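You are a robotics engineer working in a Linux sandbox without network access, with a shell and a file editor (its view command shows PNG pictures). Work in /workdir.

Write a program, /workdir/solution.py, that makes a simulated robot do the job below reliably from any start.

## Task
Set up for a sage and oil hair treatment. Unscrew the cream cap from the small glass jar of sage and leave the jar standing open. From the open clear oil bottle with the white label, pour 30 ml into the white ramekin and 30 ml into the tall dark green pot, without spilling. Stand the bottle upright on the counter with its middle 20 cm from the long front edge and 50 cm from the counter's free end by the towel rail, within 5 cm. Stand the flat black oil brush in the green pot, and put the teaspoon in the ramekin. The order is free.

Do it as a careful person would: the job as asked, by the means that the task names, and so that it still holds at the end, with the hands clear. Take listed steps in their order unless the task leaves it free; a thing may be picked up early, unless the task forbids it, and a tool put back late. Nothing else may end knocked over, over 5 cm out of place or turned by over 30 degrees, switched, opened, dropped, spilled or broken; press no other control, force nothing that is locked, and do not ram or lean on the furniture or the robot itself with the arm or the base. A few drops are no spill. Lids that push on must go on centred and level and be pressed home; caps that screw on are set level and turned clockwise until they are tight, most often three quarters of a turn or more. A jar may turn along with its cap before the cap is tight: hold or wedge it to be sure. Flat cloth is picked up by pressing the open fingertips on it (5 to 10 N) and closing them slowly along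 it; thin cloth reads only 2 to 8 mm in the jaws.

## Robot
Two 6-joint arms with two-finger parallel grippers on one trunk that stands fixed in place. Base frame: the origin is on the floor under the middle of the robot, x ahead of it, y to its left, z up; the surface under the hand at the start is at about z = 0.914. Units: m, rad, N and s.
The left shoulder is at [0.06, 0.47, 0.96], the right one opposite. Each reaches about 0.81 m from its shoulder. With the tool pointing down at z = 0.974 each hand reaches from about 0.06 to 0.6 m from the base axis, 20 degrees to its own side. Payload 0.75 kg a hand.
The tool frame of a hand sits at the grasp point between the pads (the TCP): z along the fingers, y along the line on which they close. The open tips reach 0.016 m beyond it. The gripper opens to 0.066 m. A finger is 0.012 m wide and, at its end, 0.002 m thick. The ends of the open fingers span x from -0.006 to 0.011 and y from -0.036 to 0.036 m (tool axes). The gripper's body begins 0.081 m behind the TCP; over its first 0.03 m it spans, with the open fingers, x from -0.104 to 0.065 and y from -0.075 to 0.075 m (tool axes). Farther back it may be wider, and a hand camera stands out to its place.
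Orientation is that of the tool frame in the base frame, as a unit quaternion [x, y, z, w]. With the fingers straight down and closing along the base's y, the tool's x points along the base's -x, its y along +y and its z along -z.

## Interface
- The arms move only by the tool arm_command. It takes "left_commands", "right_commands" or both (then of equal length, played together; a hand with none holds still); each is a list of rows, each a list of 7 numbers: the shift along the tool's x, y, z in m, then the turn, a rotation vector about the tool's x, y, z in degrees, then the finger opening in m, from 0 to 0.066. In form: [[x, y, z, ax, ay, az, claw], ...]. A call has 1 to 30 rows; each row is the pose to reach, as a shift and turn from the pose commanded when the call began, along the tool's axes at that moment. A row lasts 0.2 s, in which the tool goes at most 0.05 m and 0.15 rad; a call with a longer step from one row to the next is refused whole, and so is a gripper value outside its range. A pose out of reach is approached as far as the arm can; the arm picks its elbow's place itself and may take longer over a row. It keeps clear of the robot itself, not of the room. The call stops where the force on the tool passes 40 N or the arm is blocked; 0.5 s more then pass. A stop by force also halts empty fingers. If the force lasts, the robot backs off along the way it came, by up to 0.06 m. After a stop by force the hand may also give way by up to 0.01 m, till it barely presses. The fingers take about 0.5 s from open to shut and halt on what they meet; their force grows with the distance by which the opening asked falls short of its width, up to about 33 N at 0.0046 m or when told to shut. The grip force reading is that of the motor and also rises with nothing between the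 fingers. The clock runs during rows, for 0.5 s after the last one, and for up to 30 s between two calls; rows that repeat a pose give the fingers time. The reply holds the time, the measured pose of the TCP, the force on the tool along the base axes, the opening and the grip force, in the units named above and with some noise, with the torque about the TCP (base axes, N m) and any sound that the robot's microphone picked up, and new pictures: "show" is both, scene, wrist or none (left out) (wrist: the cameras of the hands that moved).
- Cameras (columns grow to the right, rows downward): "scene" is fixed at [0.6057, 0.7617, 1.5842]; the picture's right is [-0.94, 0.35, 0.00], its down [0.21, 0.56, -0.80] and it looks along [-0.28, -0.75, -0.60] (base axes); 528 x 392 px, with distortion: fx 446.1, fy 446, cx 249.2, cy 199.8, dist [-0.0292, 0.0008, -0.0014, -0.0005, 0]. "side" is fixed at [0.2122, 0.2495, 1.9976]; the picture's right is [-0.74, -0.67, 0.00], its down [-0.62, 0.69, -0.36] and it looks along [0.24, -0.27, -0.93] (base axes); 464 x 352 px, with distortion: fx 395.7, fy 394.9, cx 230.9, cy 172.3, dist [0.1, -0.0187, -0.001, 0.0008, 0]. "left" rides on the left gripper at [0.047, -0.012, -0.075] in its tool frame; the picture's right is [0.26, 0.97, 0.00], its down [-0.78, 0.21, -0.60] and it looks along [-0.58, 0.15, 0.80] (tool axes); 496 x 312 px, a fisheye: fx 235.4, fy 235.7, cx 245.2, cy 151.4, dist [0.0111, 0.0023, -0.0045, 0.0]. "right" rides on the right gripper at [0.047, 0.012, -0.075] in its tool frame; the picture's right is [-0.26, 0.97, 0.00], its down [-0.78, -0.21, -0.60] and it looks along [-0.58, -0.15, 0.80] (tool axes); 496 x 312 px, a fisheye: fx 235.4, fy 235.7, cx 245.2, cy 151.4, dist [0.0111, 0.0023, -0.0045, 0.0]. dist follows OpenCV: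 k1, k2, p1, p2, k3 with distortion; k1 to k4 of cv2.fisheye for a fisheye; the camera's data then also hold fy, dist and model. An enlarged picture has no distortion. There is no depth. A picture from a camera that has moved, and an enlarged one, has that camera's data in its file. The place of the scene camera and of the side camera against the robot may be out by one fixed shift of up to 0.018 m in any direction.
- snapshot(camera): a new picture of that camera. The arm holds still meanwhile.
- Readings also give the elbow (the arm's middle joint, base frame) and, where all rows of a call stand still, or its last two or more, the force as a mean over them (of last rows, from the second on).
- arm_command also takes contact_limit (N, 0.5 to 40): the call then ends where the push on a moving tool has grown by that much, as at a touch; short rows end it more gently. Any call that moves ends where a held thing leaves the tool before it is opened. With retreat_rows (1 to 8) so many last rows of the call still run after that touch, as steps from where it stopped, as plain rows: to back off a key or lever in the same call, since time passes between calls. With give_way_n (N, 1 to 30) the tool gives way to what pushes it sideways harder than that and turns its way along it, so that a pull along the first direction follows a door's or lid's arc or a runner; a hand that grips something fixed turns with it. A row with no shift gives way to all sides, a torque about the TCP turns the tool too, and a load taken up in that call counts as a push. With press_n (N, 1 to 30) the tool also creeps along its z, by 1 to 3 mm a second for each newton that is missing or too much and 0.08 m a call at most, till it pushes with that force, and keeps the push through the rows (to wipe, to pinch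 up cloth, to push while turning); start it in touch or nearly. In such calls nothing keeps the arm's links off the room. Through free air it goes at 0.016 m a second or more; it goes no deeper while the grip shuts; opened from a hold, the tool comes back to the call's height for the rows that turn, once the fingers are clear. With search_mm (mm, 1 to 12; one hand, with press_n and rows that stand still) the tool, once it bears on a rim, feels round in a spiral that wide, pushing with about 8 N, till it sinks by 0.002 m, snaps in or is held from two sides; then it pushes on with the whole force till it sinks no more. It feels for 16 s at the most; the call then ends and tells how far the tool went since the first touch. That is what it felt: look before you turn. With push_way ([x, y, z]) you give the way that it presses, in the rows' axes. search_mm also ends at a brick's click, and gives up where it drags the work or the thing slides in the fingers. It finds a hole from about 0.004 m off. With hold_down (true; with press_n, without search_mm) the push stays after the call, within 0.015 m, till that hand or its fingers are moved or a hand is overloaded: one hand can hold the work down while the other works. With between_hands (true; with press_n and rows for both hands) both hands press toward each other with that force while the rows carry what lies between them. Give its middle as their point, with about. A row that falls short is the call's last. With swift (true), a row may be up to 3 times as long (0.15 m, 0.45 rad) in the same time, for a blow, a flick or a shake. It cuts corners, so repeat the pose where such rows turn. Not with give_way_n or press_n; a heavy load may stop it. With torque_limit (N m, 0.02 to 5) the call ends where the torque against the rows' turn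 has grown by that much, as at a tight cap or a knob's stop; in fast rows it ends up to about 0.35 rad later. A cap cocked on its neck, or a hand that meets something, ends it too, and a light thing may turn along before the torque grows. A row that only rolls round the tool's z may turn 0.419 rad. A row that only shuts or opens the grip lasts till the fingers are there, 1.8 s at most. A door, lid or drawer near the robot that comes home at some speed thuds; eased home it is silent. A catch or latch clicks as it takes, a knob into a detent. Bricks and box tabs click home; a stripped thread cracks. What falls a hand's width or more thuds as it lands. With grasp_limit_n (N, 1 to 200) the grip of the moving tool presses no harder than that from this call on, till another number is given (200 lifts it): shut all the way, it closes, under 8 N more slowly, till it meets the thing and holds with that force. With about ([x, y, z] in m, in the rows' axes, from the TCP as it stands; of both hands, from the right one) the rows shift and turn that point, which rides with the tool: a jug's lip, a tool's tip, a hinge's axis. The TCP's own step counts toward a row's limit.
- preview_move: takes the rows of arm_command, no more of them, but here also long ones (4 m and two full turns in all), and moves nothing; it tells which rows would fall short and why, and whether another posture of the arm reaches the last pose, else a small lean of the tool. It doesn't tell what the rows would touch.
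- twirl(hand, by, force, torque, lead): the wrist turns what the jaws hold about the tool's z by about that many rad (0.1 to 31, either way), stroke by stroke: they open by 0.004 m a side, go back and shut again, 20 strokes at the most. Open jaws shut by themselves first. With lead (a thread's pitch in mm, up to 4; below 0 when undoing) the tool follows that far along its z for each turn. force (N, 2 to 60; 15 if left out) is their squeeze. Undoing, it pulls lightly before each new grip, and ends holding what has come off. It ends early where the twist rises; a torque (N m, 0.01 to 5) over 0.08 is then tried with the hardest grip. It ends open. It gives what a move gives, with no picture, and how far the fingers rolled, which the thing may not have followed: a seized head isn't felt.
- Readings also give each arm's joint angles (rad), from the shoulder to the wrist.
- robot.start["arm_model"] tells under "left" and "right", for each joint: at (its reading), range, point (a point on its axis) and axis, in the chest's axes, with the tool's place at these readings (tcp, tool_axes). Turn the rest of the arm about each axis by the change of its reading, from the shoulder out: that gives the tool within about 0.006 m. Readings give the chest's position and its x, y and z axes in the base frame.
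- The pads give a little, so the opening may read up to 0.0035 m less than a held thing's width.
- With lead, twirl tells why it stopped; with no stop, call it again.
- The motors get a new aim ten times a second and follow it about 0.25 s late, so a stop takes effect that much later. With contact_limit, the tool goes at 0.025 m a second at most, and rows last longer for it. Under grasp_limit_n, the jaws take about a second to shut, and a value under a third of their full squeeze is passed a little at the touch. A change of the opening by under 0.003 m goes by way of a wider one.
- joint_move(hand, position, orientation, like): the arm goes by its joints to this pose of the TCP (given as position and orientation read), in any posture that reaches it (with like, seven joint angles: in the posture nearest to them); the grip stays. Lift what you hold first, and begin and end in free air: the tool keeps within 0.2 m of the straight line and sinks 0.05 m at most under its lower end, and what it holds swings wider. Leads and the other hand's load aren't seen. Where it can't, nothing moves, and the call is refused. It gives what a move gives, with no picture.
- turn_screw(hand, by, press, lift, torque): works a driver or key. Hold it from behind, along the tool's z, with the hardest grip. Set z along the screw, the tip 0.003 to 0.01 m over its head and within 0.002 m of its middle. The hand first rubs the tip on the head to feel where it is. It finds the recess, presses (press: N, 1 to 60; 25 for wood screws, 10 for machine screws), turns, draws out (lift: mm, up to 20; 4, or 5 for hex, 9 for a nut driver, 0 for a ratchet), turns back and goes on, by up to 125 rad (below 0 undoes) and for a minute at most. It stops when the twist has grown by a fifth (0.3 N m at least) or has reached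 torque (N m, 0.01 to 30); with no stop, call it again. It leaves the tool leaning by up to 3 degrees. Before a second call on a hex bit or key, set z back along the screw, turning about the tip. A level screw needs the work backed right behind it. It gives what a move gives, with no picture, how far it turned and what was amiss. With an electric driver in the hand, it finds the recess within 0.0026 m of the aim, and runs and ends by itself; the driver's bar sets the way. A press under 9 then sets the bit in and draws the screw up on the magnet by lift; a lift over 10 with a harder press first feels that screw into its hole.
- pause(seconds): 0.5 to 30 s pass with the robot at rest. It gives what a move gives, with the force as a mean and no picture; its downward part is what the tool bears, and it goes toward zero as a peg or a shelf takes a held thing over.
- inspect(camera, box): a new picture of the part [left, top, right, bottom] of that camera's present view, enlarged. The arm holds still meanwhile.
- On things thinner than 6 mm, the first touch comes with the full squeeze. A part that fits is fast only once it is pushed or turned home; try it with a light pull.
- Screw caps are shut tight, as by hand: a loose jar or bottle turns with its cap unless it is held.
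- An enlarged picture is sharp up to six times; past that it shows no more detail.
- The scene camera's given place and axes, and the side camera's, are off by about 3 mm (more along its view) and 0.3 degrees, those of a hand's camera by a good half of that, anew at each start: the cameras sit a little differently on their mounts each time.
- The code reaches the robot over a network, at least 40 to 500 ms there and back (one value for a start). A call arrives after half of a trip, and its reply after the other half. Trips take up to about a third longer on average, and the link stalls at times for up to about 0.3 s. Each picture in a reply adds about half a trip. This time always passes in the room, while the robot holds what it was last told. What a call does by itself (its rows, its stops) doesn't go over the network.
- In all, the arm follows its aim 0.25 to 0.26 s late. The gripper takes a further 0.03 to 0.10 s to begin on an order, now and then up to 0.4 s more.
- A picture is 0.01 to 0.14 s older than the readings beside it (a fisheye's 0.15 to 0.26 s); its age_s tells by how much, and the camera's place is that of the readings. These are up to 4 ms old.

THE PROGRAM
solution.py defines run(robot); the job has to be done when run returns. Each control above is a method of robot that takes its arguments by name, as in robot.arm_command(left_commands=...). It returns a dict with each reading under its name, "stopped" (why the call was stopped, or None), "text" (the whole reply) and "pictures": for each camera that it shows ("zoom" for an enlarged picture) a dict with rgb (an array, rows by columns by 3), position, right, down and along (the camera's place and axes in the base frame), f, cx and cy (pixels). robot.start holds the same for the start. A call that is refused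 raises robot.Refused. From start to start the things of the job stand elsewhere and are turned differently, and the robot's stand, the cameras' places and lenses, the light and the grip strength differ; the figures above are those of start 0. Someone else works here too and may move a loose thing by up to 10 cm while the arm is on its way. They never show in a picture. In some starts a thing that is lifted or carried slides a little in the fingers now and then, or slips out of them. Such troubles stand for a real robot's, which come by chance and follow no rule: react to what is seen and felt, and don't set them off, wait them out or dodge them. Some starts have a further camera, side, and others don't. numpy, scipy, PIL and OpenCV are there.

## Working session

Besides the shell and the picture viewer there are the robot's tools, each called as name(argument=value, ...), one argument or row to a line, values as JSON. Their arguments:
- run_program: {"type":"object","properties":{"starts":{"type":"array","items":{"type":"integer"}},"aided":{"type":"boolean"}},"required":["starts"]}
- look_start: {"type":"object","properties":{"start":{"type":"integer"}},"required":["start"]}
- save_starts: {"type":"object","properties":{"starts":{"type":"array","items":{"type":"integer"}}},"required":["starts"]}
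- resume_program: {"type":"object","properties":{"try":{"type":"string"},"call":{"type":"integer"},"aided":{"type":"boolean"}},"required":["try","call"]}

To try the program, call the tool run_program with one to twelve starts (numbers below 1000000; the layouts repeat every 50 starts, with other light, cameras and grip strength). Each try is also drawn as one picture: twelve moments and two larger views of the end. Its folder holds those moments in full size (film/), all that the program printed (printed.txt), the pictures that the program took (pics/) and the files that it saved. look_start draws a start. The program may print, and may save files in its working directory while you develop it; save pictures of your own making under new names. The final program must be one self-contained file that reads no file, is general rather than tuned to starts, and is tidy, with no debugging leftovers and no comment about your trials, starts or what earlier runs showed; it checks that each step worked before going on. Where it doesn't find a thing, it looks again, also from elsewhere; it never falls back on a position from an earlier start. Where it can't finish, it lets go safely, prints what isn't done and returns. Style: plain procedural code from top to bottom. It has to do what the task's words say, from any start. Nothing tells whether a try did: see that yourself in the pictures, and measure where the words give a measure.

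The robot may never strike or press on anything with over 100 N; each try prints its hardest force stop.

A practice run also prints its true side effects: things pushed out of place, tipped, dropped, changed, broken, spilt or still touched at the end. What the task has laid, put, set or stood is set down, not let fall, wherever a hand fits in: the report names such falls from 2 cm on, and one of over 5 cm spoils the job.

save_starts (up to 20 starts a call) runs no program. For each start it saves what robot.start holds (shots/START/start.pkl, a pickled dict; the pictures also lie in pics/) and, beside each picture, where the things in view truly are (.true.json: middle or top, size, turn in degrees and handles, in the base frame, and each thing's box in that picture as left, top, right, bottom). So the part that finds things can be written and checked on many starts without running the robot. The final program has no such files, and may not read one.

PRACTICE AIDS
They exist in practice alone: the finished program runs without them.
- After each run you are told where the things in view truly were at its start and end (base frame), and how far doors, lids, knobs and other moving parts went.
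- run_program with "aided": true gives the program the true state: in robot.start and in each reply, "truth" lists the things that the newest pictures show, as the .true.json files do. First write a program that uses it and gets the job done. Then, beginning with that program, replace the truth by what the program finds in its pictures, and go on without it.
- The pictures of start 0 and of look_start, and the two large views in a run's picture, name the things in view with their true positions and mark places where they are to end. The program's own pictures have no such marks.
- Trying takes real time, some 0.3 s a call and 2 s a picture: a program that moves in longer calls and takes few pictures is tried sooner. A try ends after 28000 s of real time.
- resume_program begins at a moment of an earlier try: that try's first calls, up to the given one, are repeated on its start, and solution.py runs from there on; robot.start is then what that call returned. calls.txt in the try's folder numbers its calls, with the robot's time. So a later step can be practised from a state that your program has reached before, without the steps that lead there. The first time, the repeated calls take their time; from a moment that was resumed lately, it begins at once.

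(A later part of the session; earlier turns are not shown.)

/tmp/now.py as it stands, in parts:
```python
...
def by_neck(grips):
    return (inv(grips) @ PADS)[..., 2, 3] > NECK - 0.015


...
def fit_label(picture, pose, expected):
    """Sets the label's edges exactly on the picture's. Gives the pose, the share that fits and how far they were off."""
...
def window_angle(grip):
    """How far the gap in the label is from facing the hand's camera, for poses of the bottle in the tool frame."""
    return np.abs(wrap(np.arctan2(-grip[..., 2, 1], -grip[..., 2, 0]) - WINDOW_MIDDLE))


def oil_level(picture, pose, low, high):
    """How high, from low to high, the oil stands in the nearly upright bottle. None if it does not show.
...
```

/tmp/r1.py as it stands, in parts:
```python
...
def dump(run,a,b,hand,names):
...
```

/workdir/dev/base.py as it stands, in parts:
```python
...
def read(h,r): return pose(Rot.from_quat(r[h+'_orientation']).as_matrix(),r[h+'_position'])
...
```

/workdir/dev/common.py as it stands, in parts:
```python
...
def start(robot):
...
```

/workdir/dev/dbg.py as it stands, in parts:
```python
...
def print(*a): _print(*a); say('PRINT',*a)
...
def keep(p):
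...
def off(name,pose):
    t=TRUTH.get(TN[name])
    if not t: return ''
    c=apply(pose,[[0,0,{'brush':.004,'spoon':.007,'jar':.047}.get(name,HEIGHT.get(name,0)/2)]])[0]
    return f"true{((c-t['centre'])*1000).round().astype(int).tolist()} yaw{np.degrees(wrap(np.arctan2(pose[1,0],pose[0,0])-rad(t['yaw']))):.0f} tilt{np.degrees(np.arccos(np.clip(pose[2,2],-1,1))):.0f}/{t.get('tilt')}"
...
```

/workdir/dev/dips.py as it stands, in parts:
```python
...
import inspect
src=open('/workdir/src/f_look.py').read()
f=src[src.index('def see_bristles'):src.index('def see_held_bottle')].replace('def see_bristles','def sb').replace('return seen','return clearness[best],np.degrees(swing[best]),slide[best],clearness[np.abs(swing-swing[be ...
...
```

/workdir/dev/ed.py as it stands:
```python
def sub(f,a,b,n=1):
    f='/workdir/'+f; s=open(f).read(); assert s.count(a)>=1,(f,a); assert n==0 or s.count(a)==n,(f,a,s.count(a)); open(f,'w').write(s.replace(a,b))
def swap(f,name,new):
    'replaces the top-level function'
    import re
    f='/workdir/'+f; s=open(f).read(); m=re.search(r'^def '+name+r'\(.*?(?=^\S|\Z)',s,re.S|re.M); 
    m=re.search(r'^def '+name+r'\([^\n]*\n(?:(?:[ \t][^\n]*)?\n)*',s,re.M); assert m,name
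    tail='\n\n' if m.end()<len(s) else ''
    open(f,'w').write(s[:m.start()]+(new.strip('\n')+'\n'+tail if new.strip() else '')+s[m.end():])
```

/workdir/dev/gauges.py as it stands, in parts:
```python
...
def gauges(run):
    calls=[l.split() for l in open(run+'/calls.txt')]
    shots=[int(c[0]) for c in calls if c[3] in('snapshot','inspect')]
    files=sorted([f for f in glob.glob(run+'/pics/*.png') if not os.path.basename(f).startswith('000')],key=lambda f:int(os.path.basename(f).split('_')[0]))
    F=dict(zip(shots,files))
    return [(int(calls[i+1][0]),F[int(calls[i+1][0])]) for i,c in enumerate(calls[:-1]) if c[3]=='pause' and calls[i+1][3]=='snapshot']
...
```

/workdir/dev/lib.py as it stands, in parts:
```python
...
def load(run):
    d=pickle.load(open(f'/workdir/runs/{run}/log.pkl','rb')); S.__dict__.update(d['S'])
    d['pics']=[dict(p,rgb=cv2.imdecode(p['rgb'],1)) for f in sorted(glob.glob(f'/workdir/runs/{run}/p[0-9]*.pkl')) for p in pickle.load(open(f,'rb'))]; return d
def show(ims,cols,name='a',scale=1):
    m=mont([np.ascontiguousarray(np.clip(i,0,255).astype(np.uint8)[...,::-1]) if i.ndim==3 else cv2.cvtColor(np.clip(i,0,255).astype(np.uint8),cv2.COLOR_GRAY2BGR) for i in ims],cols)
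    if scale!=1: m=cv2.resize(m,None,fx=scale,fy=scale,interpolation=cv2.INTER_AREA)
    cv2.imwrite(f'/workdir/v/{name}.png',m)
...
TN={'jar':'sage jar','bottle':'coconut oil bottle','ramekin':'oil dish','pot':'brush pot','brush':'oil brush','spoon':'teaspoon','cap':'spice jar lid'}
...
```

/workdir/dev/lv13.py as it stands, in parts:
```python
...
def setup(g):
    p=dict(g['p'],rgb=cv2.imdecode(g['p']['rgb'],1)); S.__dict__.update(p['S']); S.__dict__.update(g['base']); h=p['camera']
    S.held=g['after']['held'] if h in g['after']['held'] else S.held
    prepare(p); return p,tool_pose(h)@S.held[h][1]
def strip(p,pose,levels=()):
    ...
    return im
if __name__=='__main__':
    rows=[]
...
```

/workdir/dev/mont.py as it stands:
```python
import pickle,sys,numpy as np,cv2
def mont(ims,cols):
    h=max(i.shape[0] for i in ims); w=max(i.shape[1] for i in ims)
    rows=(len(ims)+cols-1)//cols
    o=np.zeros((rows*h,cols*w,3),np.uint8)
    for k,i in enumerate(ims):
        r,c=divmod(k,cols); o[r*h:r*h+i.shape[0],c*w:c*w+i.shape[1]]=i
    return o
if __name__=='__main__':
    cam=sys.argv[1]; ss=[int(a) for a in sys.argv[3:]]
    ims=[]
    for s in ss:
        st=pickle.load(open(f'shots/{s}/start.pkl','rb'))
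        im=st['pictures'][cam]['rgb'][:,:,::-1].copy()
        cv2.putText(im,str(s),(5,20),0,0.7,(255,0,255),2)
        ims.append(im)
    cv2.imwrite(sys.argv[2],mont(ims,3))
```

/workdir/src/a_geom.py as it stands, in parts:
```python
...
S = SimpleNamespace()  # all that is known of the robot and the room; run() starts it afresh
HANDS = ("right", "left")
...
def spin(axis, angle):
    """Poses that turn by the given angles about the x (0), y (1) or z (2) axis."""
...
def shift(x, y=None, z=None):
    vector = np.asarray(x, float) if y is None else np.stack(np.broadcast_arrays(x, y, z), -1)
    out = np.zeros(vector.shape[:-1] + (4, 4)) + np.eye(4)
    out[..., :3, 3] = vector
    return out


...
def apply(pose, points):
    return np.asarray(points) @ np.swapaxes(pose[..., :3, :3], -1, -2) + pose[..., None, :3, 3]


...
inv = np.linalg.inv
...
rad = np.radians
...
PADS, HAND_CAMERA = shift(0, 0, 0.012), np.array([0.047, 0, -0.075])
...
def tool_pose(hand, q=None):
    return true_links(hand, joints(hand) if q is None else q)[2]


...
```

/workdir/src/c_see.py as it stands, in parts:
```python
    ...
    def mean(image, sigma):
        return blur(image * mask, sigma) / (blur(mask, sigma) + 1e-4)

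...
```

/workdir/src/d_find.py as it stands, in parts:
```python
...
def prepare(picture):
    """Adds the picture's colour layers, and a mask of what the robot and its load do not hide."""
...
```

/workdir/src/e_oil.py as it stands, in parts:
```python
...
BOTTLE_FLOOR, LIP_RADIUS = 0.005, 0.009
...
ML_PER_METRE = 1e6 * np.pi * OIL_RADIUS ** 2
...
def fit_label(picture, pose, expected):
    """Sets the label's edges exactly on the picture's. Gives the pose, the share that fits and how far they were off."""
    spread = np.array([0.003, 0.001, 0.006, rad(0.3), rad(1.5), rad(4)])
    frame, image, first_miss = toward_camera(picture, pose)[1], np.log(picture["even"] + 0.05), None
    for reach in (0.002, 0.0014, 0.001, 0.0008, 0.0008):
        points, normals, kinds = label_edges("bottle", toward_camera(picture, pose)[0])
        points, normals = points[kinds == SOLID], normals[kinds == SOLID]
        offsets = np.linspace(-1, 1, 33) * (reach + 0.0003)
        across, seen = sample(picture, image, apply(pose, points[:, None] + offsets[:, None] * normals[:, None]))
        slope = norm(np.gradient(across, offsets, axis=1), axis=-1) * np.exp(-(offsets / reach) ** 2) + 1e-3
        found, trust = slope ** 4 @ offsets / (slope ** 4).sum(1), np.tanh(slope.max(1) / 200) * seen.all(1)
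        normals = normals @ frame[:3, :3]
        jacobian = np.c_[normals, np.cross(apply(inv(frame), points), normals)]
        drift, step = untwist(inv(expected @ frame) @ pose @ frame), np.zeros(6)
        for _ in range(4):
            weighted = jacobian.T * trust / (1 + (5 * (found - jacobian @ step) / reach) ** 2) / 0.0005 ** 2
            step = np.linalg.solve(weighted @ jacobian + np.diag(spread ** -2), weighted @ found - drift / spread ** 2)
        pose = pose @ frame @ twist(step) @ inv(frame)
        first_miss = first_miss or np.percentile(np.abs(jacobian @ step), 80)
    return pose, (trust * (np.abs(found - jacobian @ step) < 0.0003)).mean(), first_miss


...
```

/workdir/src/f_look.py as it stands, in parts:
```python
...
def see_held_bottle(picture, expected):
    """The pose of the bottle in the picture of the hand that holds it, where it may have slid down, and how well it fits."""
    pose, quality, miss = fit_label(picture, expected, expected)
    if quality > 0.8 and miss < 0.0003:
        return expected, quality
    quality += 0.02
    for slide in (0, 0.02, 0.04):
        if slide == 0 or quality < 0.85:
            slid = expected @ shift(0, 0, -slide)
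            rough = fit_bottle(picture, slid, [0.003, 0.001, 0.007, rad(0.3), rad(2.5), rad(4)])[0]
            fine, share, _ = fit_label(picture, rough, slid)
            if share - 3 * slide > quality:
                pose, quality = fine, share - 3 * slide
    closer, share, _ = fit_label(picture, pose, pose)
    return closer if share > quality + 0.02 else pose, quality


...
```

View /workdir/v/a.png

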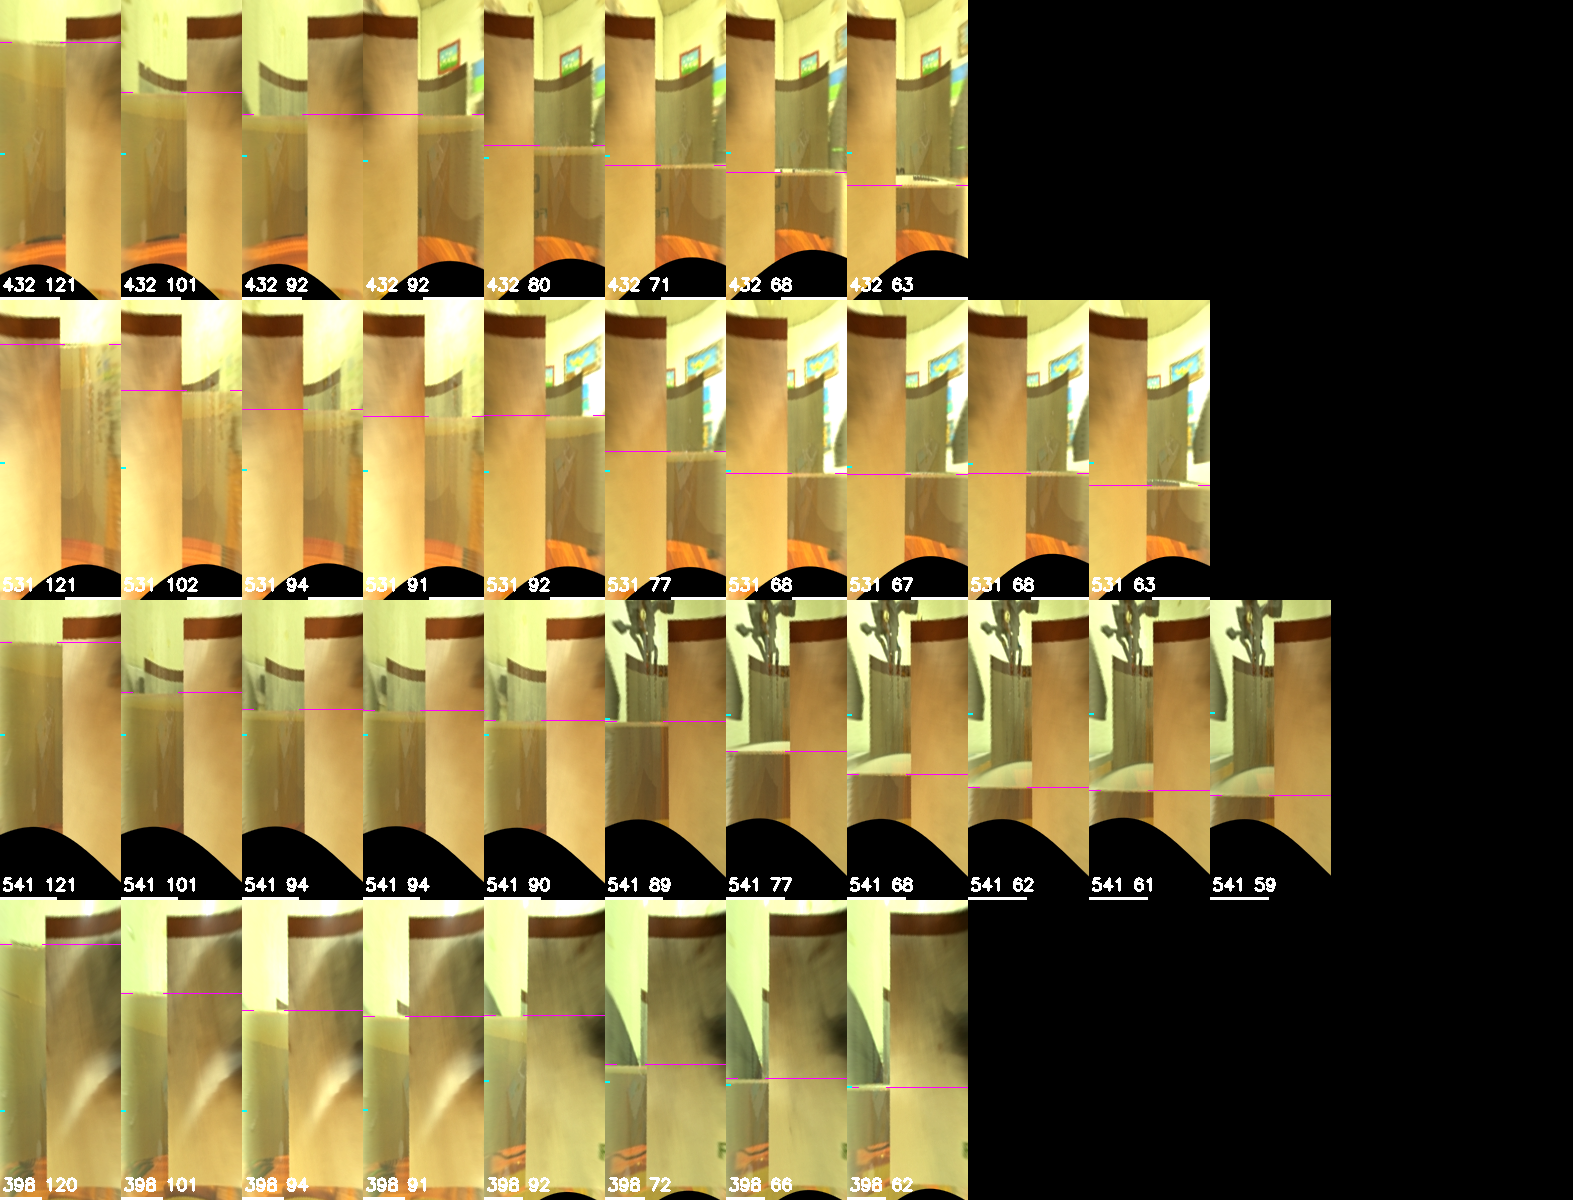

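```bash
cd /workdir && grep -n "^def hand_picture" -A22 src/*.py | cut -d- -f3- ; grep -n "^def colour_layers" -A26 src/d_find.py; cat > dev/lv14.py <<'EOF'
exec(open('/workdir/dev/lv13.py').read().split("if __name__")[0])
from gauges import gauges
g=[g for g in G if g['run']=='031_start616'][0]; p0,pose0=setup(g)
grip=S.held['right'][1]; tool=tool_pose('right'); ims=[]; ims2=[]; keep=[]
for k,(n,f) in enumerate(gauges('/workdir/runs/030_start616')[:13]):
    p=dict(p0,rgb=cv2.imread(f)[...,::-1].copy()); p['even']=None
    p['even']=EVEN(p); prepare(p)
    if k==0:
        best=max((see_held_bottle(p,tool@grip@shift(0,0,-s)@spin(2,rad(t))) for s in(0.02,0.03,0.04) for t in(-30,-20,-10,0,10,20,30)),key=lambda r:r[1]); pose=best[0]
    pose,q=see_held_bottle(p,pose); pose,q=see_held_bottle(p,pose)
    up=dict(p,pose=inv(pose)@p['pose']); I=np.eye(4); gr=inv(tool)@pose
    l=oil_level(up,I,0.02,0.09)
    print(n,'q %.2f pads z %.0f cam z %.0f win %.0f pitch %.0f'%(q,(inv(gr)@PADS)[2,3]*1e3,up['pose'][2,3]*1e3,np.degrees(window_angle(gr)),np.degrees(np.arcsin(-gr[2,2]))),l and round((l-BOTTLE_FLOOR)*ML_PER_METRE,1))
    im=strip(up,I,[(l or .02,(255,0,255))]); cv2.putText(im,f"{n}",(2,290),0,.55,(255,255,255),2); ims.append(im); keep.append((n,{k:v for k,v in up.items() if k not in('S','truth')}))
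pickle.dump(keep,open('/tmp/g616.pkl','wb'))
show(ims,13,scale=1.25)
EOF
```

```text
src/c_see.py:194:def hand_picture(hand):
    """A new picture of a hand's camera. Where it shows enough wood, it also improves the arm's calibration."""
    picture = dict(call("snapshot", camera=hand)["pictures"][hand], camera=hand)
    picture["mount"] = mount = inv(read_pose(hand)) @ camera_pose(picture)
    picture["pose"] = expected = tool_pose(hand) @ mount
    prepare(picture)
    rough = len(S.sightings[hand]) < 4
    for search in (False, True)[not S.sightings[hand]:1 + rough] if expected[2, 2] < -0.2 else ():
        match, area = register(picture, search)
        jump = untwist(inv(expected) @ picture["pose"])
        plausible = rough or (norm(jump[:3]) < 0.015 and norm(jump[3:]) < rad(3))
        if match > 0.7 and area > 60 and plausible:
            S.sightings[hand].append((joints(hand), picture["pose"] @ inv(mount), min(1.0, np.sqrt(area / 400))))
            calibrate(hand)
            if not rough:
                picture["pose"] = tool_pose(hand) @ mount
            return picture
        picture["pose"] = expected
    return picture


def place_map(pictures):
    """Shifts, turns and scales the map, with the cameras and sightings that go with it, into the robot's frame."""
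105:def colour_layers(picture):
106-    """How pale, green, dark and unlike wood each pixel is, and its colour with the wood's grain and glare taken out."""
107-    rgb = blur(picture["rgb"].astype(np.float32), 0.6) + 1
108-    red, green, blue = np.moveaxis(rgb, -1, 0)
109-    sure = (red > 90) & (blue < 0.3 * red) & (green < 0.8 * red)
110-    picture["even"] = rgb = rgb / (np.median(red[sure]) if sure.mean() > 0.03 else 180)
111-    red, green, blue = np.moveaxis(rgb, -1, 0)
112-    span = int(min(0.055 * picture["f"] / max(picture["pose"][2, 3] - COUNTER, 0.1), 150))
113-    glare = cv2.morphologyEx(blur(blue, span / 12), cv2.MORPH_OPEN, np.ones((span, span)))
114-    glare = np.clip(1.2 * glare - 0.12, 0, 0.45) * ramp(red, 0.85, 1.0)
115-    wood = ramp((blue - glare) / red, 0.27, 0.13) * ramp(green / red, 0.92, 0.82)
116-    solid, bright = 1 - wood * ramp(red, 0.15, 0.3), np.maximum(red, green)
117-    plain = solid[..., None] * rgb + (1 - solid[..., None]) * np.float32([0.9, 0.5, 0.0])
118-    return np.dstack([solid * ramp(bright, 0.55, 0.8) * ramp(green / red, 0.78, 0.88), ramp(red / green, 0.95, 0.75),
119-                      solid * ramp(bright - glare, 0.9, 0.7), solid]), plain
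120-
121-
122-def paint_balls(mask, picture, balls):
123-    ray = balls[:, :3] - picture["pose"][:3, 3]
124-    depth = norm(ray, axis=1) if picture.get("model") == "fisheye" else ray @ picture["pose"][:3, 2]
125-    ahead = (ray @ picture["pose"][:3, 2] > 0.2 * norm(ray, axis=1)) & (depth > balls[:, 3])
126-    for pixel, size in zip(project(picture, balls[ahead, :3]), (balls[:, 3] / depth)[ahead]):
127-        cv2.circle(mask, tuple(int(v) for v in pixel), int(picture["f"] * np.tan(np.arcsin(size))) + 1, 0, -1)
128-
129-
130-def prepare(picture):
131-    """Adds the picture's colour layers, and a mask of what the robot and its load do not hide."""
```

```bash
cd /workdir && sed -i "s/; p\['even'\]=None//; s/p\['even'\]=EVEN(p); prepare(p)/prepare(p)/" dev/lv14.py && python3 dev/lv14.py
```

```text
95 q 0.73 pads z 62 cam z 49 win 71 pitch 20 121.2
108 q 0.72 pads z 66 cam z 54 win 72 pitch 21 105.8
121 q 0.72 pads z 65 cam z 54 win 72 pitch 21 100.9
135 q 0.72 pads z 65 cam z 54 win 72 pitch 21 96.7
153 q 0.72 pads z 65 cam z 54 win 72 pitch 21 97.0
165 q 0.72 pads z 65 cam z 54 win 72 pitch 21 89.2
175 q 0.71 pads z 65 cam z 54 win 72 pitch 21 88.8
193 q 0.70 pads z 65 cam z 54 win 72 pitch 21 72.2
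205 q 0.71 pads z 65 cam z 54 win 72 pitch 21 74.5
222 q 0.71 pads z 65 cam z 54 win 72 pitch 21 74.1
238 q 0.70 pads z 65 cam z 54 win 72 pitch 21 76.4
252 q 0.70 pads z 65 cam z 56 win 75 pitch 22 75.8
263 q 0.69 pads z 65 cam z 59 win 75 pitch 25 77.7
```

View /workdir/v/a.png

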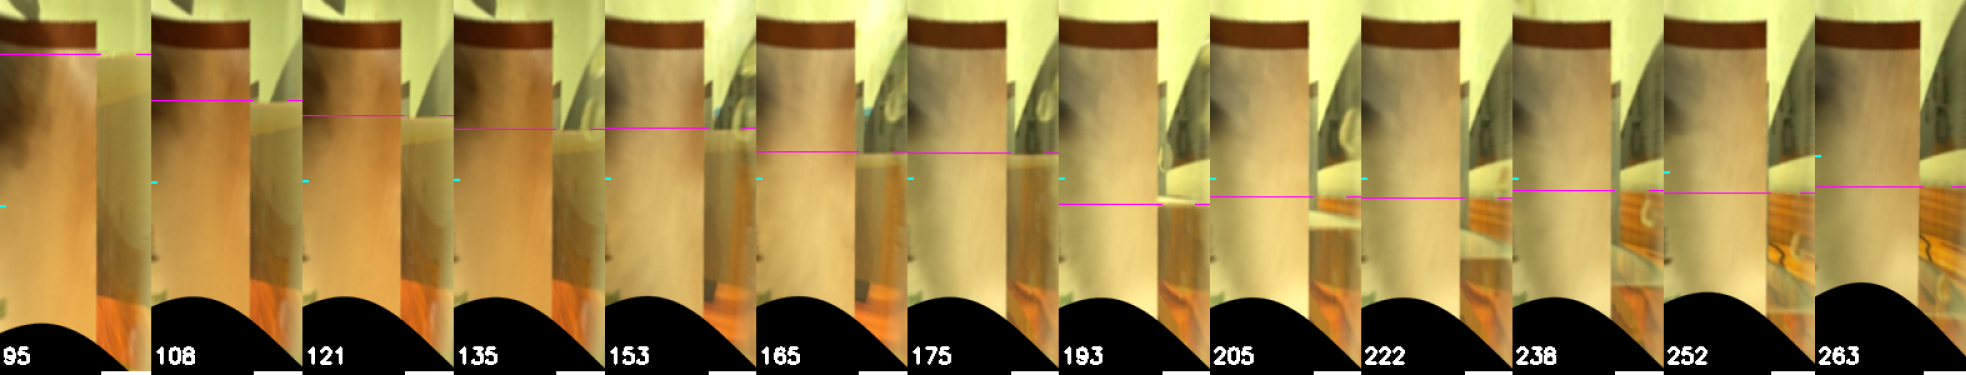

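```bash
cd /workdir && cat > dev/lv15.py <<'EOF'
exec(open('/workdir/dev/lv13.py').read().split("if __name__")[0])
R={}
for g in G:
    p,pose=setup(g); grip=S.held[p['camera']][1]
    R.setdefault(g['run'],[]).append((fit_label(p,pose,pose)[1],apply(inv(grip),[HAND_CAMERA])[0,2]*1e3))
for r,v in R.items():
    v=np.array(v); print(r,'q',(v[:,0]*100).round().astype(int).tolist(),'cam',v[:,1].round().astype(int).tolist())
EOF
python3 dev/lv15.py; grep -n "REPLY" runs/031_start604/trace.txt | cut -c1-300 | head
```

```text
024_start375 q [97, 95, 91, 96, 93, 95, 97, 96, 95, 96, 89] cam [32, 32, 30, 27, 29, 29, 30, 29, 30, 29, 34]
024_start376 q [95, 96, 90, 89, 93, 95, 95, 95, 95] cam [31, 30, 30, 30, 30, 30, 30, 31, 32]
024_start377 q [90, 92, 95, 92, 93, 93, 93, 96, 94] cam [31, 30, 30, 29, 29, 29, 28, 30, 30]
024_start378 q [98, 98, 98, 97, 95, 96, 97, 97] cam [26, 26, 26, 26, 27, 26, 26, 26]
024_start383 q [95, 95, 93, 94, 95, 93, 94, 96, 95, 95] cam [30, 30, 30, 30, 30, 31, 30, 30, 30, 31]
024_start389 q [97, 98, 97, 98, 97, 98, 97, 98] cam [34, 34, 35, 35, 35, 35, 35, 35]
024_start393 q [96, 92, 94, 94, 93, 93, 93, 93] cam [33, 33, 32, 32, 34, 34, 35, 34]
024_start398 q [95, 96, 98, 97, 82, 85, 85, 84] cam [37, 37, 37, 38, 45, 44, 44, 43]
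025_start405 q [98, 97, 97, 96, 99, 97, 97, 97, 97] cam [30, 30, 29, 30, 31, 27, 27, 27, 27]
025_start411 q [96, 96, 90, 99, 98, 97, 97] cam [24, 24, 30, 31, 38, 42, 37]
025_start422 q [97, 97, 97, 97, 83, 95, 98, 94] cam [29, 29, 29, 29, 34, 34, 35, 34]
025_start432 q [87, 88, 88, 88, 86, 87, 83, 82] cam [51, 51, 50, 50, 50, 51, 52, 51]
025_start437 q [97, 94, 97, 95, 97, 97, 96] cam [31, 31, 30, 30, 30, 30, 30]
025_start443 q [100, 98, 97, 96, 96, 94, 97, 97, 96] cam [30, 29, 29, 29, 29, 31, 30, 31, 30]
025_start448 q [97, 97, 96, 98, 97, 96, 97, 97, 97] cam [26, 25, 25, 25, 24, 24, 25, 25, 25]
025_start449 q [95, 95, 96, 96, 95, 96, 97, 97, 97] cam [28, 28, 27, 27, 29, 29, 28, 29, 28]
028_start500 q [96, 97, 95, 93, 94, 93, 94, 89, 89, 90] cam [29, 29, 28, 28, 28, 30, 30, 31, 30, 30]
028_start502 q [97, 93, 91, 91, 96, 94, 95, 95] cam [31, 31, 31, 31, 31, 31, 31, 31]
028_start510 q [96, 95, 95, 99, 96, 98, 97, 97, 98] cam [29, 30, 30, 30, 29, 29, 30, 30, 29]
028_start514 q [93, 90, 93, 90, 95, 97, 97, 96] cam [28, 26, 27, 27, 27, 28, 29, 29]
028_start531 q [88, 89, 89, 89, 87, 86, 86, 85, 84, 83] cam [49, 48, 48, 48, 48, 47, 47, 48, 49, 49]
028_start534 q [97, 97, 96, 96, 89, 90, 90, 90, 90] cam [29, 29, 29, 30, 27, 27, 27, 27, 27]
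028_start535 q [98, 97, 95, 97, 96, 97, 97, 96] cam [37, 36, 36, 37, 37, 37, 37, 38]
028_start536 q [94, 95, 96, 95, 94, 97, 97, 98] cam [27, 27, 27, 27, 27, 27, 27, 27]
029_start538 q [78, 79, 83, 88, 85, 85, 85, 79, 81, 83] cam [26, 24, 24, 24, 24, 24, 24, 24, 24, 24]
029_start540 q [98, 96, 96, 98, 97, 98, 98, 98, 99] cam [25, 25, 25, 25, 25, 25, 25, 25, 25]
029_start541 q [73, 72, 72, 72, 72, 72, 72, 72, 71, 72, 72] cam [56, 56, 56, 56, 56, 60, 60, 60, 61, 61, 60]
029_start542 q [93, 93, 96, 94, 97, 95, 96, 96, 95, 95] cam [29, 28, 28, 29, 28, 28, 28, 28, 28, 28]
029_start544 q [98, 97, 98, 95, 96, 96, 97] cam [31, 31, 31, 31, 31, 31, 31]
029_start545 q [96, 97, 96, 98, 97, 94, 96, 94] cam [29, 29, 29, 29, 29, 29, 27, 31]
029_start546 q [96, 96, 95, 94, 94, 94, 93, 92] cam [30, 30, 30, 28, 29, 29, 29, 28]
029_start547 q [98, 98, 97, 97, 96, 97, 97, 96, 99, 98] cam [29, 29, 29, 29, 29, 33, 33, 34, 34, 34]
031_start604 q [27, 97, 97, 98, 95, 94, 94, 93, 93, 92, 91, 91] cam [28, 29, 29, 29, 29, 29, 29, 26, 27, 27, 27, 27]
031_start609 q [99, 98, 98, 98, 97, 96, 96, 96, 96] cam [29, 29, 29, 29, 28, 28, 28, 29, 28]
031_start616 q [96, 96, 96, 96, 96, 95, 94, 96, 95, 95, 95, 95, 95] cam [24, 24, 25, 24, 24, 25, 30, 31, 32, 32, 33, 33, 32]
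031_start619 q [98, 95, 96, 98, 95, 96, 96, 96, 97] cam [30, 30, 30, 30, 31, 30, 30, 31, 31]
108:[90 p36 t132] REPLY arm_command stopped in row 1 (right hand): the force on the tool passed its limit at 40 N (the readings are from after the stop); the commanded pose is now the measured one
```

```bash
cd /workdir && grep -v "   fit " runs/031_start604/trace.txt | sed -n 10,50p | cut -c1-250; sed -n '/^def glide/,/^def by_neck/p' src/b_move.py | head -120
```

```text
[24 p12 t45]   reg left 0.93 701 [-1.  -4.4 -1.3] [ 0.  -0.4 -0. ]
[26 p13 t50]   reg left 0.93 937 [ 4.7 -1.8  0.1] [-0.3  0.3  0.1]
[28 p14 t55]   reg left 0.94 287 [ 2.9 -4.7 -4.1] [ 0.1  0.3 -0.1]
[31 p15 t64]   reg left 0.91 664 [ 4.4 -2.9 -5.5] [ 0.9 -0.3  0. ]
[33 p16 t68]   reg left 0.95 1286 [ 1.1 -0.3 -0.5] [-0.2 -0.4  0.4]
[36 p19 t73] survey ['scene', 'side'] 0.253 0.376 [ 0.003 -0.004] ['pot true[9, 0, 0] yaw-85 tilt0/0', 'ramekin true[9, 0, 0] yaw-87 tilt0/0', 'jar true[8, 0, 0] yaw143 tilt0/0', 'bottle true[8, 0, 0] yaw-130 tilt0/0', 'brush true[10, 0, 0] yaw-1 til
[36 p19 t73] ===== pour 30 ml into the ramekin
[40 p22 t83] look_at bottle right d[-0.3, -1.4, 0.0] r[0.0, 0.0, 132.8] true[8, -1, 0] yaw3 tilt0/0
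[40 p22 t83] reach right [[65, 18, 105, -75, 73, 118], [57, 20, 101, -78, 66, 115]]
[44 p23 t87] look_at bottle right d[-0.2, 0.8, 0.0] r[0.0, 0.0, 1.1] true[7, -2, 0] yaw4 tilt0/0
[47 p23 t92]  glide right True [-1.   1.   1.6]
[48 p23 t93] fingers right 0 0.0434 z 0.0484 F [ -8.5 -11.3   2.9]
[51 p24 t96] in_hand right bottle d[2.1, 0.0, 5.2] r[0.3, -0.4, 0.3] gap 0.0434 true[7, -1, 5] yaw4 tilt1/0
[56 p27 t100] in_hand right bottle d[-0.0, 0.0, 0.0] r[0.0, -0.0, 0.0] gap 0.0449 true[2, 1, 46] yaw3 tilt0/4
[58 p29 t100] check_place ramekin d[-0.4, 1.8, 0.0] r[0.0, 0.0, 0.0] true[9, 2, 0] yaw-87 tilt0/0
[58 p29 t100] reach right [[68, 25, 85, -73, 71, 104], [63, 32, 85, -89, 69, 22]]
[61 p30 t106] in_hand right bottle d[-0.0, 0.0, 0.0] r[0.0, -0.0, 0.0] gap 0.0449 true[3, 1, 45] yaw3 tilt0/4
[61 p30 t106] LEVEL None 0.0632 0.0938 window 61.3
[61 p30 t106] PRINT While trying to pour 30 ml into the ramekin: the oil's level does not show.
[64 p31 t110] in_hand right bottle d[-0.0, 0.0, 0.0] r[0.0, -0.0, 0.0] gap 0.0449 true[3, 1, 46] yaw3 tilt0/4
[74 p34 t118] in_hand right bottle d[-0.0, 0.0, 0.0] r[0.0, -0.0, 0.0] gap 0.0428 true[8, -2, 33] yaw1 tilt0/1
[76 p36 t118] reach right [[57, 30, 85, -76, 67, 108], [57, 33, 87, -78, 66, 113]]
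[90 p36 t132] REPLY arm_command stopped in row 1 (right hand): the force on the tool passed its limit at 40 N (the readings are from after the stop); the commanded pose is now the measured one
[91 p36 t133] fingers right 0.066 0.0659 z 0.0258 F [-1.2 -1.9 -0.9]
[98 p39 t147] look_at bottle right d[-2.1, 0.7, 0.0] r[0.0, 0.0, 4.9] true[11, -4, 0] yaw8 tilt0/0
[98 p39 t147] reach right [[64, 24, 96, -77, 67, 113], [56, 27, 89, -79, 61, 108]]
[102 p40 t151] look_at bottle right d[5.2, 1.1, 0.0] r[0.0, 0.0, -2.9] true[7, -1, 0] yaw5 tilt0/0
[105 p40 t156]  glide right True [ 1.2 -0.6  1.8]
[106 p40 t158] fingers right 0 0.0431 z 0.0504 F [ -7.5 -12.1   2.1]
[109 p41 t160] in_hand right bottle d[1.2, 0.3, 4.6] r[0.5, -0.2, -0.1] gap 0.0431 true[7, -1, 4] yaw4 tilt0/0
[113 p44 t164] in_hand right bottle d[0.2, 0.3, -0.6] r[0.3, -0.4, 0.2] gap 0.0431 true[8, -1, 4] yaw4 tilt0/0
[115 p46 t164] check_place ramekin d[-0.1, -0.0, 0.0] r[0.0, 0.0, 0.0] true[9, 2, 0] yaw-87 tilt0/0
[115 p46 t164] reach right [[69, 25, 85, -74, 71, 104], [63, 32, 85, -89, 69, 23]]
[119 p47 t170] in_hand right bottle d[0.6, 0.0, -0.4] r[0.0, 0.1, -0.2] gap 0.0431 true[7, 0, 4] yaw4 tilt0/1
[119 p47 t170] LEVEL 0.0786 0.0632 0.0938 window 56.8
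[123 p48 t174] in_hand right bottle d[-0.8, -0.2, 0.0] r[-0.0, 0.0, -0.0] gap 0.0431 true[7, 0, 4] yaw4 tilt11/12
[125 p50 t174] check_place ramekin d[0.1, 0.2, 0.0] r[0.0, 0.0, 0.0] true[9, 2, 0] yaw-87 tilt0/0
[129 p50 t186] TIP right 18.6 84.61 84.53 2.2 miss 0.663 [ 63.3  32.1  84.6 -89.3  68.9 114.7]
[133 p51 t191] in_hand right bottle d[0.4, 0.4, 0.3] r[0.1, -0.1, 0.0] gap 0.0431 true[8, -1, 4] yaw4 tilt0/1
[133 p51 t191] LEVEL 0.0676 0.0582 0.0754 window 56.7
[133 p51 t191] POURED ramekin want 18.6 got 17.9 sum 17.9 left 102.2 e -0.04
def glide(hand, pose, step=0.008, tolerance=0.0015, rounds=6):
    """Moves the tool in a straight line to the pose."""
    for _ in range(3):
        path = straight(hand, joints(hand), pose, step)
        done = follow(hand, path)
        check_grip(hand)
        if done:
            return settle(hand, path[-1], tolerance, rounds)
    return False


def touch_down(hand, pose):
    """Lowers the tool from just above the pose in small steps, until something bears it."""
    glide(hand, shift(0, 0, 0.01) @ pose, step=0.004, rounds=3)
    stalls = 0
    for _ in range(12):
        before = tool_pose(hand)
        follow(hand, straight(hand, joints(hand), shift(0, 0, -0.003) @ before))
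        height = tool_pose(hand)[2, 3]
        stalls = stalls + 1 if before[2, 3] - height < 0.001 else 0
        if stalls > 2 or (stalls and S.reply[hand + "_contact_force"][2] > 11) or height < pose[2, 3] - 0.012:
            return


def roll_to(hand, angle, speed=35):
    """Turns the last joint alone to this reading, at so many degrees a second."""
    for _ in range(3):
        here = joints(hand)
        steps = np.linspace(0, angle - here[5], int(abs(angle - here[5]) / rad(speed) / 0.2) + 2)[1:]
        done = follow(hand, list(here + np.outer(steps, np.eye(6)[5])))
        check_grip(hand)
        if done:
            return


def fingers(hand, claw):
    for _ in range(3):
        if send(hand, [S.command[hand]] * 2, claw):
            break
    return S.reply[hand + "_finger_gap"]


def by_neck(grips):
```

```bash
cd /workdir && cp -r src dev/src_bak12 && cat > dev/ih.py <<'EOF'
# collects the in-hand pictures of the bottle with the truth
exec(open('/workdir/dev/lib.py').read())
out=[]
for run in sorted(os.listdir('/workdir/runs')):
    if run<'016' or not os.path.exists(f'/workdir/runs/{run}/log.pkl'): continue
    P=[p for f in sorted(glob.glob(f'/workdir/runs/{run}/p[0-9]*.pkl')) for p in pickle.load(open(f,'rb'))]
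    d=pickle.load(open(f'/workdir/runs/{run}/log.pkl','rb'))
    for i,p in enumerate(P[:-1]):
        h=p['camera']
        if 'look_in_hand' in p['why'] and h in HANDS and p['S']['held'].get(h,[0])[0]=='bottle' and TN['bottle'] in p['truth']:
            t=p['truth'][TN['bottle']]; out.append(dict(run=run,p=dict(p,truth=t),after=P[i+1]['S'],base={k:d['S'][k] for k in('edge','end')}))
pickle.dump(out,open('/tmp/inhand.pkl','wb')); print(len(out))
first=[]
for g in out:
    p=g['p']; h=p['camera']; S.__dict__.update(p['S']); tool=tool_pose(h)
    if by_neck(S.held[h][1]) or h not in g['after']['held']: continue
    a,b=[(apply(tool@gr,[[0,0,.07]])[0]-p['truth']['centre'])[2]*1e3 for gr in(S.held[h][1],g['after']['held'][h][1])]
    cam=apply(inv(g['after']['held'][h][1]),[HAND_CAMERA])[0,2]*1e3
    if 'pick' in p['why'] and S.held[h][1][2,2]>-.55: first.append(round(cam))
    if abs(a-4)>9 or abs(b-4)>7: print(g['run'],p['i'],'before %.0f after %.0f cam %.0f gap %.4f'%(a,b,cam,S.reply[h+'_finger_gap']),p['why'][2:4],'high' if S.held[h][1][2,2]<-.55 else '')
print(sorted(first))
EOF
python3 dev/ih.py
```

```text
1432
018_start280 52 before 16 after 0 cam 50 gap 0.0428 ['pick', 'fetch'] 
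019_start282 53 before 89 after 89 cam 32 gap 0.0209 ['look', 'reach'] 
019_start282 56 before 90 after 90 cam 32 gap 0.0211 ['look', 'reach'] 
019_start282 59 before 90 after 90 cam 32 gap 0.0214 ['look', 'reach'] 
019_start282 62 before 91 after 91 cam 32 gap 0.0213 ['look', 'reach'] 
019_start282 65 before 90 after 90 cam 32 gap 0.0214 ['look', 'reach'] 
019_start282 68 before 91 after 91 cam 32 gap 0.0213 ['look', 'reach'] 
019_start288 64 before -2 after -4 cam 36 gap 0.0435 ['pour_some', 'g'] 
019_start288 69 before -4 after -4 cam 36 gap 0.0435 ['look', 'reach'] 
019_start288 72 before -4 after -4 cam 36 gap 0.0435 ['pour', 'logged'] 
019_start288 75 before -4 after -4 cam 36 gap 0.0435 ['pour_some', 'g'] 
019_start288 78 before -4 after -4 cam 36 gap 0.0435 ['look', 'reach'] 
021_start299 66 before 15 after 14 cam 33 gap 0.0440 ['lift', 'pick'] 
021_start299 69 before 14 after 14 cam 32 gap 0.0436 ['look', 'reach'] 
025_start432 62 before 20 after 2 cam 50 gap 0.0438 ['lift', 'pick'] 
028_start531 29 before 18 after 1 cam 49 gap 0.0437 ['lift', 'pick'] 
028_start535 24 before -1 after -3 cam 36 gap 0.0449 ['lift', 'pick'] 
028_start535 40 before -3 after -3 cam 37 gap 0.0462 ['gauge', 'pour'] 
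028_start535 41 before -4 after -4 cam 37 gap 0.0462 ['look', 'pour'] 
028_start535 45 before -4 after -4 cam 36 gap 0.0461 ['look', 'pour'] 
028_start535 48 before -3 after -3 cam 36 gap 0.0461 ['gauge', 'pour_some'] 
028_start535 51 before -5 after -4 cam 36 gap 0.0461 ['look', 'reach'] 
028_start535 54 before -2 after -4 cam 37 gap 0.0461 ['gauge', 'pour'] 
028_start535 59 before -3 after -3 cam 38 gap 0.0461 ['look', 'pour'] 
028_start535 73 before -2 after -3 cam 38 gap 0.0461 ['look', 'reach'] 
029_start541 34 before 26 after 2 cam 56 gap 0.0435 ['lift', 'pick'] 
031_start604 27 before 46 after 46 cam 28 gap 0.0449 ['look', 'reach'] 
031_start604 30 before 45 after 45 cam 28 gap 0.0449 ['gauge', 'pour'] 
031_start604 31 before 46 after 46 cam 28 gap 0.0449 ['lift', 'recover'] 
031_start604 34 before 33 after 33 cam 28 gap 0.0428 ['look', 'reach'] 
[23, 24, 24, 24, 25, 25, 25, 25, 25, 25, 25, 26, 26, 26, 26, 26, 26, 26, 26, 26, 26, 26, 26, 26, 27, 27, 27, 27, 27, 27, 27, 27, 27, 27, 27, 27, 27, 27, 27, 27, 27, 28, 28, 28, 28, 28, 28, 28, 28, 28, 28, 28, 28, 28, 28, 28, 28, 28, 28, 29, 29, 29, 29, 29, 29, 29, 29, 29, 29, 29, 29, 29, 29, 29, 29, 29, 29, 29, 29, 29, 30, 30, 30, 30, 30, 30, 30, 30, 30, 30, 30, 30, 30, 30, 30, 30, 30, 30, 30, 30, 30, 30, 31, 31, 31, 31, 31, 31, 31, 31, 31, 31, 31, 31, 32, 32, 32, 32, 32, 32, 32, 32, 32, 32, 32, 33, 33, 33, 33, 33, 33, 33, 33, 33, 34, 34, 36, 36, 42, 49, 50, 50, 56]
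```

```bash
cd /workdir && python3 - <<'EOF'
exec(open('/workdir/dev/ed.py').read())
sub('src/e_oil.py','''    """Sets the label's edges exactly on the picture's. Gives the pose, the share that fits and how far they were off."""
''','''    """Sets the label's edges exactly on the picture's.

    Gives the pose, the share of those in view that fits and how far they were off.
    """
''')
sub('src/e_oil.py','''    return pose, (trust * (np.abs(found - jacobian @ step) < 0.0003)).mean(), first_miss
''','''    fitting = trust * (np.abs(found - jacobian @ step) < 0.0003)
    return pose, fitting.mean() / max(seen.all(1).mean(), 0.55), first_miss
''')
sub('src/f_look.py','''    for slide in (0, 0.02, 0.04):''','''    for slide in (0, 0.017, 0.034, 0.05):''')
EOF
cat > dev/ih2.py <<'EOF'
# ih2.py part parts: runs the tracker on the logged in-hand pictures, from the logged grip and from the usual one
exec(open('/workdir/dev/lib.py').read())
import time
G=pickle.load(open('/tmp/inhand.pkl','rb'))[int(sys.argv[1])::int(sys.argv[2])]; Q=[]
for k,g in enumerate(G):
    p=dict(g['p'],rgb=cv2.imdecode(g['p']['rgb'],1)); h=p['camera']; S.__dict__.update(p['S']); S.__dict__.update(g['base']); tool=tool_pose(h); grip=S.held[h][1]
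    if by_neck(grip) or h not in g['after']['held'] or S.reply[h+'_finger_gap']<.03: continue
    err=lambda pose:(apply(pose,[[0,0,.07]])[0]-p['truth']['centre'])[2]*1e3
    cam=lambda pose:apply(inv(pose)@tool,[HAND_CAMERA])[0,2]
    old=tool@g['after']['held'][h][1]; slid=(cam(old)>.04 and grip[2,2]>-.55) or abs(err(old)-4)>9
    if not slid and k%2: continue
    prepare(p); start=tool@grip
    if slid and grip[2,2]>-.55: start=start@shift(0,0,cam(start)-.028)
    t=time.process_time(); pose,q=see_held_bottle(p,start); t=time.process_time()-t
    if q<=.65: pose=start
    Q.append(q)
    if slid or q<.75 or abs(err(pose)-err(old))>2: print(g['run'],p['i'],'start %.0f old %.0f new %.0f q %.2f cam %.0f t %.1f'%(err(start),err(old),err(pose),q,cam(pose)*1e3,t),'high' if grip[2,2]<-.55 else '')
print(len(Q),np.percentile(Q,[1,5,50]))
EOF
nproc; (python3 dev/ih2.py 0 2 > /tmp/a0 & python3 dev/ih2.py 1 2 > /tmp/a1; wait); cat /tmp/a0 /tmp/a1 | sort -k1,1 -k2,2n | awk '{if(c[$1]++<7)print}'
```

```text
2
018_start280 52 start 23 old 0 new -1 q 0.91 cam 50 t 0.3 
018_start280 55 start 23 old 1 new 1 q 0.95 cam 51 t 0.2 
018_start280 58 start 25 old 2 new 2 q 0.91 cam 52 t 0.3 
018_start280 63 start 25 old 2 new 1 q 0.94 cam 52 t 0.2 
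018_start280 66 start 26 old 2 new 2 q 0.91 cam 52 t 0.3 
018_start280 69 start 27 old 2 new 1 q 0.91 cam 55 t 0.3 
018_start280 72 start 28 old 2 new 2 q 0.92 cam 55 t 0.3 
021_start299 66 start 19 old 14 new 3 q 0.91 cam 45 t 0.2 
021_start299 69 start 19 old 14 new -31 q 0.81 cam 78 t 0.3 
023_start369 49 start 5 old 3 new 3 q 0.66 cam 33 t 0.5 
024_start398 55 start 16 old 2 new 2 q 0.77 cam 45 t 0.7 
024_start398 58 start 19 old 2 new 2 q 0.89 cam 45 t 0.2 
024_start398 59 start 18 old 2 new 2 q 0.92 cam 44 t 0.2 
024_start398 62 start 19 old 3 new 3 q 0.94 cam 43 t 0.2 
024_start398 63 start 19 old 3 new 3 q 0.93 cam 44 t 0.2 
024_start398 66 start 19 old 3 new 3 q 0.95 cam 44 t 0.2 
024_start398 67 start 17 old 2 new 2 q 0.94 cam 44 t 0.2 
025_start411 64 start 18 old 6 new 6 q 0.94 cam 41 t 0.2 
025_start411 67 start 17 old 4 new 4 q 0.96 cam 42 t 0.2 
025_start411 68 start 19 old 6 new 6 q 0.98 cam 41 t 0.2 
025_start432 36 start 18 old 3 new 3 q 0.97 cam 42 t 0.2 
025_start432 39 start 22 old 4 new 4 q 0.95 cam 50 t 0.2 
025_start432 42 start 25 old 2 new 3 q 0.96 cam 51 t 0.2 
025_start432 43 start 24 old 3 new 3 q 0.93 cam 49 t 0.3 
025_start432 46 start 24 old 1 new 1 q 0.98 cam 50 t 0.2 
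025_start432 47 start 26 old 3 new 3 q 0.93 cam 51 t 0.3 
025_start432 50 start 25 old 3 new 3 q 0.93 cam 50 t 0.4 
028_start531 29 start 22 old 1 new 1 q 0.82 cam 49 t 0.7 
028_start531 31 start 23 old 2 new 2 q 0.89 cam 49 t 0.2 
028_start531 33 start 23 old 2 new 2 q 0.98 cam 48 t 0.2 
028_start531 34 start 23 old 1 new 1 q 0.93 cam 49 t 0.2 
028_start531 36 start 22 old 1 new 1 q 0.99 cam 48 t 0.2 
028_start531 37 start 20 old 1 new 1 q 0.98 cam 47 t 0.2 
028_start531 39 start 22 old 2 new 2 q 1.00 cam 48 t 0.2 
029_start541 34 start 32 old 2 new 2 q 0.89 cam 57 t 0.5 
029_start541 37 start 31 old 2 new 2 q 0.93 cam 56 t 0.4 
029_start541 40 start 30 old 2 new 2 q 0.93 cam 56 t 0.4 
029_start541 41 start 28 old 1 new 2 q 0.95 cam 55 t 0.4 
029_start541 44 start 28 old 0 new 1 q 0.92 cam 56 t 0.4 
029_start541 45 start 28 old 0 new 1 q 0.95 cam 56 t 0.4 
029_start541 48 start 28 old 1 new 1 q 0.92 cam 56 t 0.4 
031_start604 27 start 46 old 46 new 46 q 0.65 cam 28 t 0.7 
031_start604 30 start 45 old 45 new 1 q 0.66 cam 70 t 0.8 
031_start604 31 start 46 old 46 new 2 q 0.67 cam 70 t 0.7 
031_start604 34 start 33 old 33 new 4 q 0.93 cam 57 t 0.4 
380 [0.8029 0.8858 0.966 ]
380 [0.804  0.8911 0.9679]
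```

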